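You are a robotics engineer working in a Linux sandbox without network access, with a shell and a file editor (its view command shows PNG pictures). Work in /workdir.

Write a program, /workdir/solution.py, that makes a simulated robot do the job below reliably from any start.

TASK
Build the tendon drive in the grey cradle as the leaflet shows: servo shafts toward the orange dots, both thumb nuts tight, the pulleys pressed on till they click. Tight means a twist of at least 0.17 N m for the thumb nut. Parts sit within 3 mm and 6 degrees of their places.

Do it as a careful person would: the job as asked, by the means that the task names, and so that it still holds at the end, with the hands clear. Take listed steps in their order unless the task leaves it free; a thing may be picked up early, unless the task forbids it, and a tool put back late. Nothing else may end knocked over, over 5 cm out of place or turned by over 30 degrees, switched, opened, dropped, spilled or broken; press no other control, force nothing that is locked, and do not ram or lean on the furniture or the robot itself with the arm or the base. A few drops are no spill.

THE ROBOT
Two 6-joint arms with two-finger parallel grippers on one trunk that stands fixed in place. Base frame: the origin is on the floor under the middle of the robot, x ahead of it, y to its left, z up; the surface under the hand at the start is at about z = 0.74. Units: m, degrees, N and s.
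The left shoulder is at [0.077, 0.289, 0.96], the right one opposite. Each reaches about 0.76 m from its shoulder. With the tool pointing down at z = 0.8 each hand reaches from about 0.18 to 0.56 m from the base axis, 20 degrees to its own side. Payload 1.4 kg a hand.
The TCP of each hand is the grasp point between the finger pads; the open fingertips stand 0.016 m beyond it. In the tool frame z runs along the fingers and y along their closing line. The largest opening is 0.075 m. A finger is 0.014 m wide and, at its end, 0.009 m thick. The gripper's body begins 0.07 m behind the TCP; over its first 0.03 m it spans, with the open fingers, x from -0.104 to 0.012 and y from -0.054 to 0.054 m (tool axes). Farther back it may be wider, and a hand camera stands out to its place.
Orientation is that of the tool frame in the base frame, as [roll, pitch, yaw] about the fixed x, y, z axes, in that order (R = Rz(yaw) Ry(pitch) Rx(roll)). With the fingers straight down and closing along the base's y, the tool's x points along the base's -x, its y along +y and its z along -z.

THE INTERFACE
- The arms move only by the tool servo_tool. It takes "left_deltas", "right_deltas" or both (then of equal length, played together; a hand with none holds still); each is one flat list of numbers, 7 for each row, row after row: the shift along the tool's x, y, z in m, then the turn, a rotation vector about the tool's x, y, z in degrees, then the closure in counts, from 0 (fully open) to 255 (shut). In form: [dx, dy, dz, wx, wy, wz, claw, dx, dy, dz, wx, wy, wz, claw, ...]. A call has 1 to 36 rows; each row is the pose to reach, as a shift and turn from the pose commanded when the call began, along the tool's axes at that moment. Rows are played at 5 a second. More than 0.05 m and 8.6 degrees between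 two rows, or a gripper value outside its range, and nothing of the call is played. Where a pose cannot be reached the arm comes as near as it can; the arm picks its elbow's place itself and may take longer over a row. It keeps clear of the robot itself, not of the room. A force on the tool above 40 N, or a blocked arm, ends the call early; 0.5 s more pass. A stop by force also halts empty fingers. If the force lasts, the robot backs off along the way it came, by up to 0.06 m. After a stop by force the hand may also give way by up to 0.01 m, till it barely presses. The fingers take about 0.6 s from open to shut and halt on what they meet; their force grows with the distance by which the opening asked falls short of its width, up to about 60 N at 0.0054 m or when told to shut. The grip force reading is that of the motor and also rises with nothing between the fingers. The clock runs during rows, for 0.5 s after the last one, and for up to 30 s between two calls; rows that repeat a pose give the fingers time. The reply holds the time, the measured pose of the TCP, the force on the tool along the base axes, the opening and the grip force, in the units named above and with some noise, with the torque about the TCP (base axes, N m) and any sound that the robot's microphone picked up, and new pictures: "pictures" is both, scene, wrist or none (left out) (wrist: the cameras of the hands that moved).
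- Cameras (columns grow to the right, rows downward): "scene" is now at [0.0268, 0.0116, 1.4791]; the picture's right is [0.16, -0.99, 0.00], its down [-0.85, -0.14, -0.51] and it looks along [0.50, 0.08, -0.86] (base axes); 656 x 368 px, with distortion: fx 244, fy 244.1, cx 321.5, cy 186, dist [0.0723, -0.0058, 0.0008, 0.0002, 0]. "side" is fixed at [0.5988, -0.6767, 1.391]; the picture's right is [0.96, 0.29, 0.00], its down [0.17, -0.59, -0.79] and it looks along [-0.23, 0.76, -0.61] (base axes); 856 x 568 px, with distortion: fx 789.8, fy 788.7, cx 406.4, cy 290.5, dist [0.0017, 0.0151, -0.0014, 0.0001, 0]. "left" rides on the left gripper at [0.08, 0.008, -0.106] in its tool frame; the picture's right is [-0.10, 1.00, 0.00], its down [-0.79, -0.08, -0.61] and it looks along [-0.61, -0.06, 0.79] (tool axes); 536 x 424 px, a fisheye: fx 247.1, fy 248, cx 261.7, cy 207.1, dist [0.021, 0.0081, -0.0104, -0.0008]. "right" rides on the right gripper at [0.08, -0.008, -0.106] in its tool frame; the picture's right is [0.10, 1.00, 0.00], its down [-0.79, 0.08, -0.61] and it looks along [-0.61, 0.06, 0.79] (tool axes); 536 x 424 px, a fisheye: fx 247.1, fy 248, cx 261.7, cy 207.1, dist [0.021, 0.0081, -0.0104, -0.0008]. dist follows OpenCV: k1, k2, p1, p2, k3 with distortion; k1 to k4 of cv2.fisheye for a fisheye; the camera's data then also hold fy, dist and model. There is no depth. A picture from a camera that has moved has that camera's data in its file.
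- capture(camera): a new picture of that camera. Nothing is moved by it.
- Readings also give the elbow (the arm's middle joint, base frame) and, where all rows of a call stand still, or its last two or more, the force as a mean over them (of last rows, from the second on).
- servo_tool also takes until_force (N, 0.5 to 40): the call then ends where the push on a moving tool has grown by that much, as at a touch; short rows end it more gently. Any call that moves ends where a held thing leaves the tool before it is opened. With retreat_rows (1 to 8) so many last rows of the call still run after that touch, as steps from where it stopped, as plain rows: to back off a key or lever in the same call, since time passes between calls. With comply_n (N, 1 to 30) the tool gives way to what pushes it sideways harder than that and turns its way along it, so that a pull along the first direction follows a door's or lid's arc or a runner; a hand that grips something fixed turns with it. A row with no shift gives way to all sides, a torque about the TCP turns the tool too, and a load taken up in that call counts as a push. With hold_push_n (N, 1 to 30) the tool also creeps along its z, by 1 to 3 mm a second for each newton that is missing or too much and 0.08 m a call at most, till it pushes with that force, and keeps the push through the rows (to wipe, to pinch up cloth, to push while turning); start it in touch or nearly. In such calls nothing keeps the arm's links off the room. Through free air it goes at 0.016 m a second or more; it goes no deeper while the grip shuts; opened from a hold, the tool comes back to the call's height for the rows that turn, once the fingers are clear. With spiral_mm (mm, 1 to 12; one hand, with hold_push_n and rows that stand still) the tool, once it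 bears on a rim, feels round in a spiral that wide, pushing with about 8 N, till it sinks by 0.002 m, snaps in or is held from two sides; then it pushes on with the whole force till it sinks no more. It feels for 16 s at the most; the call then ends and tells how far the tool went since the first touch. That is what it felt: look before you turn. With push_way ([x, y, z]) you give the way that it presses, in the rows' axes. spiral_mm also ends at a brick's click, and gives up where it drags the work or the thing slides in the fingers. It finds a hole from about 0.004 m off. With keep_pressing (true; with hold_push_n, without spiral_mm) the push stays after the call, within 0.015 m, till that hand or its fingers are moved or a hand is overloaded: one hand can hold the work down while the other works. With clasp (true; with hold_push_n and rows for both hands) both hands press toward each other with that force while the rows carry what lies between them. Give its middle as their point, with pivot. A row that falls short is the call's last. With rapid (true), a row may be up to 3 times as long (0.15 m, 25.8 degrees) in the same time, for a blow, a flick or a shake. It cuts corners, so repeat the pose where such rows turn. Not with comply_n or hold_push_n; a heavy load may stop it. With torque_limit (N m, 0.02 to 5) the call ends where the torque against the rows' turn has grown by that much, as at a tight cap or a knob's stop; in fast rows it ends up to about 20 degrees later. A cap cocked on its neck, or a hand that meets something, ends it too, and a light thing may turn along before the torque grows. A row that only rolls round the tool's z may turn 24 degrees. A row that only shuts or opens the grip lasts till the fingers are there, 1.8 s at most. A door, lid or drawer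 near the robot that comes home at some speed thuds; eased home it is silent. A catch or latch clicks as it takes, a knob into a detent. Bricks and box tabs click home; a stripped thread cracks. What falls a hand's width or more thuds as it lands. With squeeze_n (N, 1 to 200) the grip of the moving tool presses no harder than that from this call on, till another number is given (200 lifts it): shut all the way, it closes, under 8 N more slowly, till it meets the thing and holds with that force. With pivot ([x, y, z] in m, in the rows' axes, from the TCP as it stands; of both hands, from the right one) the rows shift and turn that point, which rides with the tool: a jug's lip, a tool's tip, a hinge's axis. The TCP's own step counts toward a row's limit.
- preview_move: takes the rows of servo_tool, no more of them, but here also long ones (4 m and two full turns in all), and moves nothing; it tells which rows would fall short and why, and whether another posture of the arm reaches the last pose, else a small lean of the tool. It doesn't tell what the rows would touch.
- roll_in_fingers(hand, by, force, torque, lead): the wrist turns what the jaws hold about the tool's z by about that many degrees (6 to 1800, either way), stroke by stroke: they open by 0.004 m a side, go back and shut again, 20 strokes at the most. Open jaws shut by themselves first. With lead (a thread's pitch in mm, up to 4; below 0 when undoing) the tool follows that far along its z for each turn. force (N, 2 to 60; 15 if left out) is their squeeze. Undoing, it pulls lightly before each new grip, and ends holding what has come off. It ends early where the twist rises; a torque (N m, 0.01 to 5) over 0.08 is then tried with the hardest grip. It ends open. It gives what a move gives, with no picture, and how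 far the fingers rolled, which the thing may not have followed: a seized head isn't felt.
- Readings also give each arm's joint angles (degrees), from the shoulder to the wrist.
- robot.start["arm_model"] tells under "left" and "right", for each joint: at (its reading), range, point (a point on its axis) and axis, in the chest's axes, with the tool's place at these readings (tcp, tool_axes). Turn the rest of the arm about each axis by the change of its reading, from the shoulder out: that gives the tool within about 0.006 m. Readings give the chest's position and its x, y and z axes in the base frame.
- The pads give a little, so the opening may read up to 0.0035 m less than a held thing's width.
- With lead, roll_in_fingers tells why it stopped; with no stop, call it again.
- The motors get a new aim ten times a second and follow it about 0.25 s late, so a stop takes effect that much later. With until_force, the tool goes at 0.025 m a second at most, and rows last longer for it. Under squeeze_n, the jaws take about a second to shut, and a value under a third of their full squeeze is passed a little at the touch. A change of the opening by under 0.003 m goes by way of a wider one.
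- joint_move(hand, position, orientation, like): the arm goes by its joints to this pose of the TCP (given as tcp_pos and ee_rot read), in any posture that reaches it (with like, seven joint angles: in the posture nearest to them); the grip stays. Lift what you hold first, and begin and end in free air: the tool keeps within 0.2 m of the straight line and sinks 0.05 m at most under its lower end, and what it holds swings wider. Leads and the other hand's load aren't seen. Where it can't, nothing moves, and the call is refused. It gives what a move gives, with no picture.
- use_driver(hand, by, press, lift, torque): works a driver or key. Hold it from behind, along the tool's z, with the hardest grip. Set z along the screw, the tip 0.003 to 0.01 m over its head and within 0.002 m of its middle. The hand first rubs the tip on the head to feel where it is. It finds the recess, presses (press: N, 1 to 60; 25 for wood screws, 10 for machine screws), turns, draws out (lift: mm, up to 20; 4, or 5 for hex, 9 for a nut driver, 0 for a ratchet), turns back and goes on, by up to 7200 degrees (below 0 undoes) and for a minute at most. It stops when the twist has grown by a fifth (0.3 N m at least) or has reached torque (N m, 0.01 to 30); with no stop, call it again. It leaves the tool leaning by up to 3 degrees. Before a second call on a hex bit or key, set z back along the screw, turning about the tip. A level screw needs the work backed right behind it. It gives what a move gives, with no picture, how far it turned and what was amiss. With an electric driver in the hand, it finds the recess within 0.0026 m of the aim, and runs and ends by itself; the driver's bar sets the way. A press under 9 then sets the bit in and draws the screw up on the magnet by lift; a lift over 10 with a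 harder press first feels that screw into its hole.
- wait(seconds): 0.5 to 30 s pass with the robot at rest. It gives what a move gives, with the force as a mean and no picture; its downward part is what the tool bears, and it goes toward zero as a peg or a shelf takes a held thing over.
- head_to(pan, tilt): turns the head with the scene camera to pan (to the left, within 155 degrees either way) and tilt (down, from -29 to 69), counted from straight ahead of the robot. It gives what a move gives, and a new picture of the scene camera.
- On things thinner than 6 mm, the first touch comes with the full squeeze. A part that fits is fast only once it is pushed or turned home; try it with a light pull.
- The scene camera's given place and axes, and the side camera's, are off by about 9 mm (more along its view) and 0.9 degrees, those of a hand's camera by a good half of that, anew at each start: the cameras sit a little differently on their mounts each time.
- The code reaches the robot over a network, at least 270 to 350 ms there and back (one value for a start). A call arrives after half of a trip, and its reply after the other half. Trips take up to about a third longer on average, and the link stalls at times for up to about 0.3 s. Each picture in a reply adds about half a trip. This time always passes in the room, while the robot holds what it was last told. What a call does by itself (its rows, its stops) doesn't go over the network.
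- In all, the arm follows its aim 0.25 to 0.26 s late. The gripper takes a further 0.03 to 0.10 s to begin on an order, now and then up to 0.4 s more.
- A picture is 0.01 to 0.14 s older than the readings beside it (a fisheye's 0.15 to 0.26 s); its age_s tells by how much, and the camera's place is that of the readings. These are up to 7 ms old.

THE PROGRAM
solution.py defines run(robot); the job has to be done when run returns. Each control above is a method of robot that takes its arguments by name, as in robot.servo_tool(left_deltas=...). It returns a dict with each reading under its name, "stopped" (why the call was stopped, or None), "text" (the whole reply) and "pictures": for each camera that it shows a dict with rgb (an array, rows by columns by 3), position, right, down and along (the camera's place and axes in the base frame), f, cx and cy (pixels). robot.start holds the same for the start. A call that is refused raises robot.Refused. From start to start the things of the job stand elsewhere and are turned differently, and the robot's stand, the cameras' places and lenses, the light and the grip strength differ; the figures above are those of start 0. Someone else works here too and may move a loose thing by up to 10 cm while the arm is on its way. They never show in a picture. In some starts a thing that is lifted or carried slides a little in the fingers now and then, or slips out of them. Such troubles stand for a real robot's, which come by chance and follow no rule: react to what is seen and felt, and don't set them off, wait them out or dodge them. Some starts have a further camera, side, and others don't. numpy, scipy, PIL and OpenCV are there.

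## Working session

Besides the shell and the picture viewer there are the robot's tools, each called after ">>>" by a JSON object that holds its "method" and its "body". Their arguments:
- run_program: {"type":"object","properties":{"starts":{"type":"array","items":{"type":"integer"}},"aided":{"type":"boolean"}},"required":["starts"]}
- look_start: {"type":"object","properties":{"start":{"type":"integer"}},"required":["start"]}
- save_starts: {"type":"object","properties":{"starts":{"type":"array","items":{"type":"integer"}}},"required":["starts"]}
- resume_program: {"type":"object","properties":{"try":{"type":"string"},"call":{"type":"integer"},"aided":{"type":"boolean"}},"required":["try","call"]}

Start 0 reads:
time_s: 0.0
left_tcp_pos: [0.3187, 0.0985, 0.9799]
left_ee_rot: [-179.6, 0.0, 179.9]
left_wrist_force: [0.3, -0.1, -0.3]
left_torque: [-0.03, 0.03, 0.0]
left_finger_gap: 0.075
left_grip_force: 0.1
left_joint angles: [33.5, 20.2, 0.0, 80.8, 78.8, 89.7, 33.4]
left_elbow: [0.1501, 0.2383, 1.2105]
right_tcp_pos: [0.3031, -0.1386, 0.9797]
right_ee_rot: [179.6, 0.0, -179.7]
right_wrist_force: [-1.6, 0.4, -0.2]
right_torque: [0.01, 0.0, 0.02]
right_finger_gap: 0.0747
right_grip_force: 0.0
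right_joint angles: [29.2, 12.3, 0.0, 91.0, 76.5, 89.6, 28.9]
right_elbow: [0.1255, -0.2614, 1.2233]
chest position: [0.0001, -0.0, 0.96]
chest axes: [[1.0, 0.0004, 0.0], [-0.0004, 1.0, 0.0], [0.0, 0.0, 1.0]]
head pan, tilt: [9.1, 59.5]
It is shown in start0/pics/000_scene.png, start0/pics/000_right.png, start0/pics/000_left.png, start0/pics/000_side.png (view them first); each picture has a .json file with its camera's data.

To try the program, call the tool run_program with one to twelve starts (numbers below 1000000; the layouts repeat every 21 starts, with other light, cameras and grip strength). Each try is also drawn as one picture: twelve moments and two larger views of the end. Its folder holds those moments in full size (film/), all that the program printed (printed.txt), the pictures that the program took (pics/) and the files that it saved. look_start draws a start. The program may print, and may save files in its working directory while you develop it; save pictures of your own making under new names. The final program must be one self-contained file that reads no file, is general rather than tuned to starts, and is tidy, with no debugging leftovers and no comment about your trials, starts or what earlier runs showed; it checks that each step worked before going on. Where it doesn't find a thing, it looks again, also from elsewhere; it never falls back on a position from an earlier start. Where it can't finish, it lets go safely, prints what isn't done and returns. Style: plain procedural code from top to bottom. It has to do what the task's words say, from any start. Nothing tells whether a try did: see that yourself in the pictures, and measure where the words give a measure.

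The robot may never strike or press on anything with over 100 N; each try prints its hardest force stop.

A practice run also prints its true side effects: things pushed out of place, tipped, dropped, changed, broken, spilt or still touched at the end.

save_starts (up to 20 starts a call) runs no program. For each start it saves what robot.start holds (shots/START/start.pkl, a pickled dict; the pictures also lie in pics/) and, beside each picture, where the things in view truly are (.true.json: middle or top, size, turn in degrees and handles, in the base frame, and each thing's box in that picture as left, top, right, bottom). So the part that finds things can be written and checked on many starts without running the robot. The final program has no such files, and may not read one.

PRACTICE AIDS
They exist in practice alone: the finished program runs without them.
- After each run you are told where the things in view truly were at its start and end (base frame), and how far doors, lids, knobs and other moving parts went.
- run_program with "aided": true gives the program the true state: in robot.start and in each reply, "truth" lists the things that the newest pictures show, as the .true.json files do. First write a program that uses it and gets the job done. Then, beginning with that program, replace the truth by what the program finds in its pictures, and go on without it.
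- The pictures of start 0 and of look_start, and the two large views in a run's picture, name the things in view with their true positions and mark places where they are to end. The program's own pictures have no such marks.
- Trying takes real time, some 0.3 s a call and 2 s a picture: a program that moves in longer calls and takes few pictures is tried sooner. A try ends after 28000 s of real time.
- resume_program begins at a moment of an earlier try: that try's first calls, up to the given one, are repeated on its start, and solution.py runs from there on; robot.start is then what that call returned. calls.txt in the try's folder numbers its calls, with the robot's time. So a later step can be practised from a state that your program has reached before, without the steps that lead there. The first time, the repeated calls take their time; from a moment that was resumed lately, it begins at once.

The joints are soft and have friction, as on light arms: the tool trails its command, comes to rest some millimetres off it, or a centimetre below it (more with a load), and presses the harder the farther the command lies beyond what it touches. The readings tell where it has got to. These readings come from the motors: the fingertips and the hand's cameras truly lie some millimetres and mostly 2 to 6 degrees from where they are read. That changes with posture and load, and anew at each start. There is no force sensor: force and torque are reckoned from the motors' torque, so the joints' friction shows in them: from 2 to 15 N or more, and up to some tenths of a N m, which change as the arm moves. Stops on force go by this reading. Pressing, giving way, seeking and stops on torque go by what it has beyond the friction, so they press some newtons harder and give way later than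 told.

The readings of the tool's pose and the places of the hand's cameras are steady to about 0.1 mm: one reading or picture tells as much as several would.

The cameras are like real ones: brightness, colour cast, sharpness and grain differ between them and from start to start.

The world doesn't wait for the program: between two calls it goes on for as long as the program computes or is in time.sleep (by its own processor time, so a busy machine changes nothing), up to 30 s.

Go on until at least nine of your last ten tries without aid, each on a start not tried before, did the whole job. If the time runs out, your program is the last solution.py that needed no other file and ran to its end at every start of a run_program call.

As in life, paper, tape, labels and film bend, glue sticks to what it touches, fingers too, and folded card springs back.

```bash
cd /workdir; ls -laR . | head -60; nproc; free -g; python3 -V; cat start0/pics/*.json
```

```text
.:
total 16
drwxr-xr-x  4 agent agent 4096 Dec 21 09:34 .
drwxr-xr-x 22 root  root  4096 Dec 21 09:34 ..
drwxr-xr-x  2 agent agent 4096 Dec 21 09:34 pics
drwxr-xr-x  3 agent agent 4096 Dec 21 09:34 start0

./pics:
total 8
drwxr-xr-x 2 agent agent 4096 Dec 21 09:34 .
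drwxr-xr-x 4 agent agent 4096 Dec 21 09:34 ..

./start0:
total 12
drwxr-xr-x 3 agent agent 4096 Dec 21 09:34 .
drwxr-xr-x 4 agent agent 4096 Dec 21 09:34 ..
drwxr-xr-x 2 agent agent 4096 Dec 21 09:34 pics

./start0/pics:
total 1420
drwxr-xr-x 2 agent agent   4096 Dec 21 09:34 .
drwxr-xr-x 3 agent agent   4096 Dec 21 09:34 ..
-rw-r--r-- 1 agent agent    274 Jan  1  1970 000_left.json
-rw-r--r-- 1 agent agent 274455 Jan  1  1970 000_left.png
-rw-r--r-- 1 agent agent    272 Jan  1  1970 000_right.json
-rw-r--r-- 1 agent agent 284759 Jan  1  1970 000_right.png
-rw-r--r-- 1 agent agent    272 Jan  1  1970 000_scene.json
-rw-r--r-- 1 agent agent 290042 Jan  1  1970 000_scene.png
-rw-r--r-- 1 agent agent    273 Jan  1  1970 000_side.json
-rw-r--r-- 1 agent agent 571916 Jan  1  1970 000_side.png
2
               total        used        free      shared  buff/cache   available
Mem:               3           0           3           0           0           3
Swap:              0           0           0
Python 3.13.15
{"position": [0.24, 0.1069, 1.0865], "right": [0.0968, 0.9953, -0.0076], "down": [0.7873, -0.0719, 0.6123], "along": [0.6089, -0.0654, -0.7906], "f": 247.1, "cx": 261.7, "cy": 207.1, "fy": 248.0, "dist": [0.021, 0.0081, -0.0104, -0.0008], "model": "fisheye", "age_s": 0.193}{"position": [0.2242, -0.148, 1.0859], "right": [-0.1056, 0.9944, 0.0069], "down": [0.7868, 0.0793, 0.6122], "along": [0.6082, 0.07, -0.7907], "f": 247.1, "cx": 261.7, "cy": 207.1, "fy": 248.0, "dist": [0.021, 0.0081, -0.0104, -0.0008], "model": "fisheye", "age_s": 0.207}{"position": [0.0268, 0.0116, 1.4791], "right": [0.1578, -0.9875, 0.0], "down": [-0.851, -0.136, -0.5073], "along": [0.5009, 0.08, -0.8618], "f": 244.0, "cx": 321.5, "cy": 186.0, "fy": 244.1, "dist": [0.0723, -0.0058, 0.0008, 0.0002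, 0], "model": "radial", "age_s": 0.032}{"position": [0.5988, -0.6767, 1.391], "right": [0.9585, 0.2852, 0.0], "down": [0.175, -0.588, -0.7897], "along": [-0.2252, 0.7569, -0.6134], "f": 789.8, "cx": 406.4, "cy": 290.5, "fy": 788.7, "dist": [0.0017, 0.0151, -0.0014, 0.0001, 0], "model": "radial", "age_s": 0.048}
```

View /workdir/start0/pics/000_scene.png

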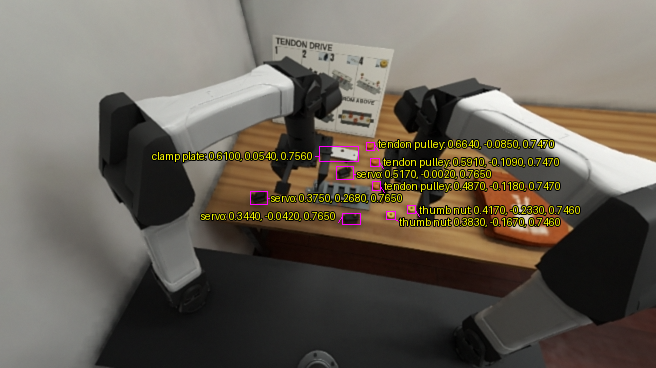

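View /workdir/start0/pics/000_right.png

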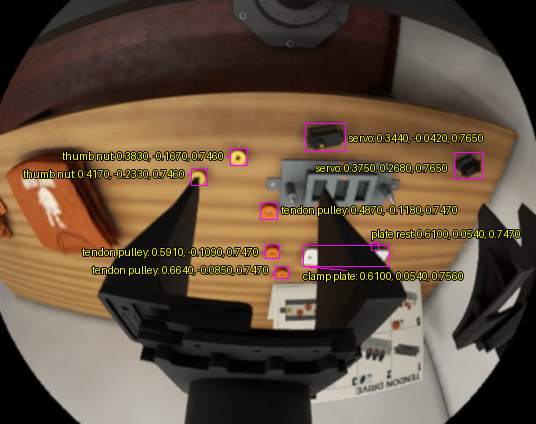

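View /workdir/start0/pics/000_left.png

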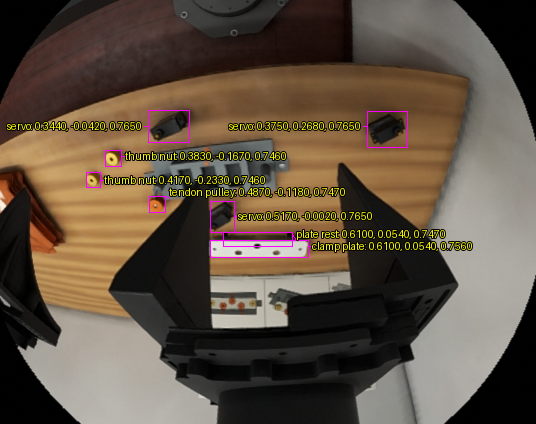

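View /workdir/start0/pics/000_side.png

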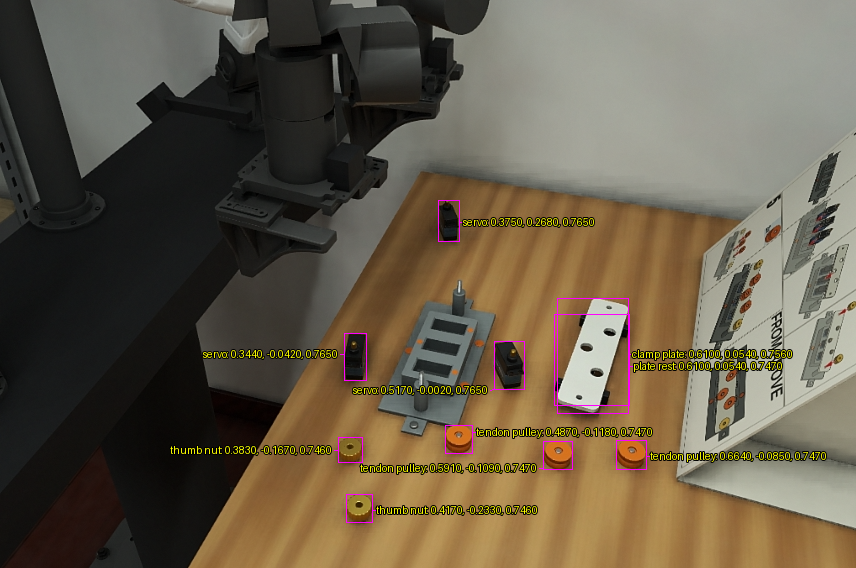

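>>> {"method": "save_starts", "body": {"starts": [0,1,2,3,4,5,6,7,8,9,10,11,12,13,14,15,16,17,18,19]}}

```text
shots/0: start.pkl, pics/000_scene.true.json, pics/000_right.true.json, pics/000_left.true.json, pics/000_side.true.json
shots/1: start.pkl, pics/000_scene.true.json, pics/000_right.true.json, pics/000_left.true.json, pics/000_side.true.json
shots/2: start.pkl, pics/000_scene.true.json, pics/000_right.true.json, pics/000_left.true.json, pics/000_side.true.json
shots/3: start.pkl, pics/000_scene.true.json, pics/000_right.true.json, pics/000_left.true.json, pics/000_side.true.json
shots/4: start.pkl, pics/000_scene.true.json, pics/000_right.true.json, pics/000_left.true.json, pics/000_side.true.json
shots/5: start.pkl, pics/000_scene.true.json, pics/000_right.true.json, pics/000_left.true.json, pics/000_side.true.json
shots/6: start.pkl, pics/000_scene.true.json, pics/000_right.true.json, pics/000_left.true.json, pics/000_side.true.json
shots/7: start.pkl, pics/000_scene.true.json, pics/000_right.true.json, pics/000_left.true.json, pics/000_side.true.json
shots/8: start.pkl, pics/000_scene.true.json, pics/000_right.true.json, pics/000_left.true.json, pics/000_side.true.json
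shots/9: start.pkl, pics/000_scene.true.json, pics/000_right.true.json, pics/000_left.true.json, pics/000_side.true.json
shots/10: start.pkl, pics/000_scene.true.json, pics/000_right.true.json, pics/000_left.true.json, pics/000_side.true.json
shots/11: start.pkl, pics/000_scene.true.json, pics/000_right.true.json, pics/000_left.true.json, pics/000_side.true.json
shots/12: start.pkl, pics/000_scene.true.json, pics/000_right.true.json, pics/000_left.true.json, pics/000_side.true.json
shots/13: start.pkl, pics/000_scene.true.json, pics/000_right.true.json, pics/000_left.true.json, pics/000_side.true.json
shots/14: start.pkl, pics/000_scene.true.json, pics/000_right.true.json, pics/000_left.true.json, pics/000_side.true.json
shots/15: start.pkl, pics/000_scene.true.json, pics/000_right.true.json, pics/000_left.true.json, pics/000_side.true.json
shots/16: start.pkl, pics/000_scene.true.json, pics/000_right.true.json, pics/000_left.true.json, pics/000_side.true.json
shots/17: start.pkl, pics/000_scene.true.json, pics/000_right.true.json, pics/000_left.true.json, pics/000_side.true.json
shots/18: start.pkl, pics/000_scene.true.json, pics/000_right.true.json, pics/000_left.true.json, pics/000_side.true.json
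shots/19: start.pkl, pics/000_scene.true.json, pics/000_right.true.json, pics/000_left.true.json, pics/000_side.true.json
```

>>> {"method": "save_starts", "body": {"starts": [20]}}

```text
shots/20: start.pkl, pics/000_scene.true.json, pics/000_right.true.json, pics/000_left.true.json, pics/000_side.true.json
```

```bash
cd /workdir; ls shots/0 shots/0/pics; cat shots/0/pics/000_side.true.json; echo; python3 -c "
import pickle
d=pickle.load(open('shots/0/start.pkl','rb'))
for k,v in d.items():
    if k=='pictures':
        for c,p in v.items(): print(c,{a:(b if a!='rgb' else b.shape) for a,b in p.items()})
    else: print(k,':',v)
"; pip list 2>/dev/null
```

```text
shots/0:
pics
start.pkl

shots/0/pics:
000_left.json
000_left.png
000_left.true.json
000_right.json
000_right.png
000_right.true.json
000_scene.json
000_scene.png
000_scene.true.json
000_side.json
000_side.png
000_side.true.json
{"time_s": 0.0, "things": [{"name": "servo", "centre": [0.375, 0.268, 0.765], "size": [0.02, 0.054, 0.05], "yaw": 27.0, "tilt": 0, "foot_top_z": [0.74, 0.79], "box": [438, 200, 459, 241]}, {"name": "servo", "centre": [0.517, -0.002, 0.765], "size": [0.02, 0.054, 0.05], "yaw": -150.0, "tilt": 0, "foot_top_z": [0.74, 0.79], "box": [494, 341, 524, 389]}, {"name": "servo", "centre": [0.344, -0.042, 0.765], "size": [0.02, 0.054, 0.05], "yaw": -167.0, "tilt": 0, "foot_top_z": [0.74, 0.79], "box": [344, 333, 366, 380]}, {"name": "clamp plate", "centre": [0.61, 0.054, 0.756], "size": [0.196, 0.046, 0.005], "yaw": -95.0, "tilt": 0, "foot_top_z": [0.754, 0.759], "box": [557, 298, 628, 413]}, {"name": "thumb nut", "centre": [0.417, -0.233, 0.746], "size": [0.025, 0.025, 0.013], "yaw": -107.0, "tilt": 0, "foot_top_z": [0.74, 0.753], "box": [346, 494, 372, 522]}, {"name": "thumb nut", "centre":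 [0.383, -0.167, 0.746], "size": [0.025, 0.025, 0.013], "yaw": -78.0, "tilt": 0, "foot_top_z": [0.74, 0.753], "box": [338, 437, 362, 462]}, {"name": "tendon pulley", "centre": [0.487, -0.118, 0.747], "size": [0.028, 0.028, 0.014], "yaw": 179.0, "tilt": 0, "foot_top_z": [0.74, 0.754], "box": [445, 425, 472, 453]}, {"name": "tendon pulley", "centre": [0.591, -0.109, 0.747], "size": [0.028, 0.028, 0.014], "yaw": -72.0, "tilt": 0, "foot_top_z": [0.74, 0.754], "box": [543, 441, 572, 469]}, {"name": "tendon pulley", "centre": [0.664, -0.085, 0.747], "size": [0.028, 0.028, 0.014], "yaw": -58.0, "tilt": 0, "foot_top_z": [0.74, 0.754], "box": [616, 440, 646, 469]}, {"name": "plate rest", "centre": [0.61, 0.054, 0.747], "size": [0.134, 0.06, 0.014], "yaw": -95.0, "tilt": 0, "foot_top_z": [0.74, 0.754], "box": [554, 314, 629, 405]}]}
stopped : None
text : time_s: 0.0
left_tcp_pos: [0.3187, 0.0985, 0.9799]
left_ee_rot: [-179.6, 0.0, 179.9]
left_wrist_force: [0.3, -0.1, -0.3]
left_torque: [-0.03, 0.03, 0.0]
left_finger_gap: 0.075
left_grip_force: 0.1
left_joint angles: [33.5, 20.2, 0.0, 80.8, 78.8, 89.7, 33.4]
left_elbow: [0.1501, 0.2383, 1.2105]
right_tcp_pos: [0.3031, -0.1386, 0.9797]
right_ee_rot: [179.6, 0.0, -179.7]
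right_wrist_force: [-1.6, 0.4, -0.2]
right_torque: [0.01, 0.0, 0.02]
right_finger_gap: 0.0747
right_grip_force: 0.0
right_joint angles: [29.2, 12.3, 0.0, 91.0, 76.5, 89.6, 28.9]
right_elbow: [0.1255, -0.2614, 1.2233]
chest position: [0.0001, -0.0, 0.96]
chest axes: [[1.0, 0.0004, 0.0], [-0.0004, 1.0, 0.0], [0.0, 0.0, 1.0]]
head pan, tilt: [9.1, 59.5]
time_s : 0.0
left_tcp_pos : [0.3187, 0.0985, 0.9799]
left_ee_rot : [-179.6, 0.0, 179.9]
left_wrist_force : [0.3, -0.1, -0.3]
left_torque : [-0.03, 0.03, 0.0]
left_finger_gap : 0.075
left_grip_force : 0.1
left_joint angles : [33.5, 20.2, 0.0, 80.8, 78.8, 89.7, 33.4]
left_elbow : [0.1501, 0.2383, 1.2105]
right_tcp_pos : [0.3031, -0.1386, 0.9797]
right_ee_rot : [179.6, 0.0, -179.7]
right_wrist_force : [-1.6, 0.4, -0.2]
right_torque : [0.01, 0.0, 0.02]
right_finger_gap : 0.0747
right_grip_force : 0.0
right_joint angles : [29.2, 12.3, 0.0, 91.0, 76.5, 89.6, 28.9]
right_elbow : [0.1255, -0.2614, 1.2233]
chest position : [0.0001, -0.0, 0.96]
chest axes : [[1.0, 0.0004, 0.0], [-0.0004, 1.0, 0.0], [0.0, 0.0, 1.0]]
head pan, tilt : [9.1, 59.5]
scene {'position': array([0.0268, 0.0116, 1.4791]), 'right': array([ 0.1578, -0.9875,  0.    ]), 'down': array([-0.851 , -0.136 , -0.5073]), 'along': array([ 0.5009,  0.08  , -0.8618]), 'f': 244.0, 'cx': 321.5, 'cy': 186.0, 'fy': 244.1, 'dist': array([ 0.0723, -0.0058,  0.0008,  0.0002,  0.    ]), 'model': 'radial', 'age_s': 0.032, 'rgb': (368, 656, 3)}
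right {'position': array([ 0.2242, -0.148 ,  1.0859]), 'right': array([-0.1056,  0.9944,  0.0069]), 'down': array([0.7868, 0.0793, 0.6122]), 'along': array([ 0.6082,  0.07  , -0.7907]), 'f': 247.1, 'cx': 261.7, 'cy': 207.1, 'fy': 248.0, 'dist': array([ 0.021 ,  0.0081, -0.0104, -0.0008]), 'model': 'fisheye', 'age_s': 0.207, 'rgb': (424, 536, 3)}
left {'position': array([0.24  , 0.1069, 1.0865]), 'right': array([ 0.0968,  0.9953, -0.0076]), 'down': array([ 0.7873, -0.0719,  0.6123]), 'along': array([ 0.6089, -0.0654, -0.7906]), 'f': 247.1, 'cx': 261.7, 'cy': 207.1, 'fy': 248.0, 'dist': array([ 0.021 ,  0.0081, -0.0104, -0.0008]), 'model': 'fisheye', 'age_s': 0.193, 'rgb': (424, 536, 3)}
side {'position': array([ 0.5988, -0.6767,  1.391 ]), 'right': array([0.9585, 0.2852, 0.    ]), 'down': array([ 0.175 , -0.588 , -0.7897]), 'along': array([-0.2252,  0.7569, -0.6134]), 'f': 789.8, 'cx': 406.4, 'cy': 290.5, 'fy': 788.7, 'dist': array([ 0.0017,  0.0151, -0.0014,  0.0001,  0.    ]), 'model': 'radial', 'age_s': 0.048, 'rgb': (568, 856, 3)}
arm_model : {'left': {'at': [33.52, 20.17, 0.0, 80.78, 78.84, 89.69, 33.41], 'range': [[-148.0, 173.0], [-88.0, 118.0], [0.0, 0.0], [2.0, 175.0], [-88.0, 88.0], [2.0, 178.0], [-118.0, 118.0]], 'point': [[0.06, 0.3, -0.0409], [0.0767, 0.2889, 0.0], [0.0767, 0.2889, 0.0], [0.1525, 0.2387, 0.2478], [0.3626, 0.0996, 0.2602], [0.3958, 0.0776, 0.1864], [0.3628, 0.0992, 0.1509]], 'axis': [[0.0, 0.0, -1.0], [0.5522, 0.8337, 0.0], [0.0, 0.0, 0.0], [0.5522, 0.8337, 0.0], [0.5522, 0.8337, 0.0], [0.8337, -0.5522, 0.0037], [-0.0001, 0.0066, 1.0]], 'slides': [False, False, False, False, False, False, False], 'tcp': [0.3188, 0.0984, 0.0199], 'tool_axes': [[-1.0, 0.0018, -0.0001], [0.0018, 1.0, -0.0066], [0.0001, -0.0066, -1.0]]}, 'right': {'at': [29.19, 12.31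, 0.0, 91.01, 76.48, 89.61, 28.87], 'range': [[-148.0, 173.0], [-88.0, 118.0], [0.0, 0.0], [2.0, 175.0], [-88.0, 88.0], [2.0, 178.0], [-118.0, 118.0]], 'point': [[0.06, -0.3, -0.0409], [0.0774, -0.2902, 0.0], [0.0774, -0.2902, 0.0], [0.1266, -0.2628, 0.2579], [0.3468, -0.1397, 0.2599], [0.3815, -0.1204, 0.186], [0.347, -0.1394, 0.1506]], 'axis': [[0.0, 0.0, 1.0], [-0.4877, 0.873, 0.0], [0.0, 0.0, 0.0], [-0.4877, 0.873, 0.0], [-0.4877, 0.873, 0.0], [-0.873, -0.4877, -0.0036], [-0.0002, 0.0077, -1.0]], 'slides': [False, False, False, False, False, False, False], 'tcp': [0.303, -0.1386, 0.0196], 'tool_axes': [[-1.0, -0.0056, 0.0002], [-0.0056, 1.0, 0.0077], [-0.0002, 0.0077, -1.0]]}}
```

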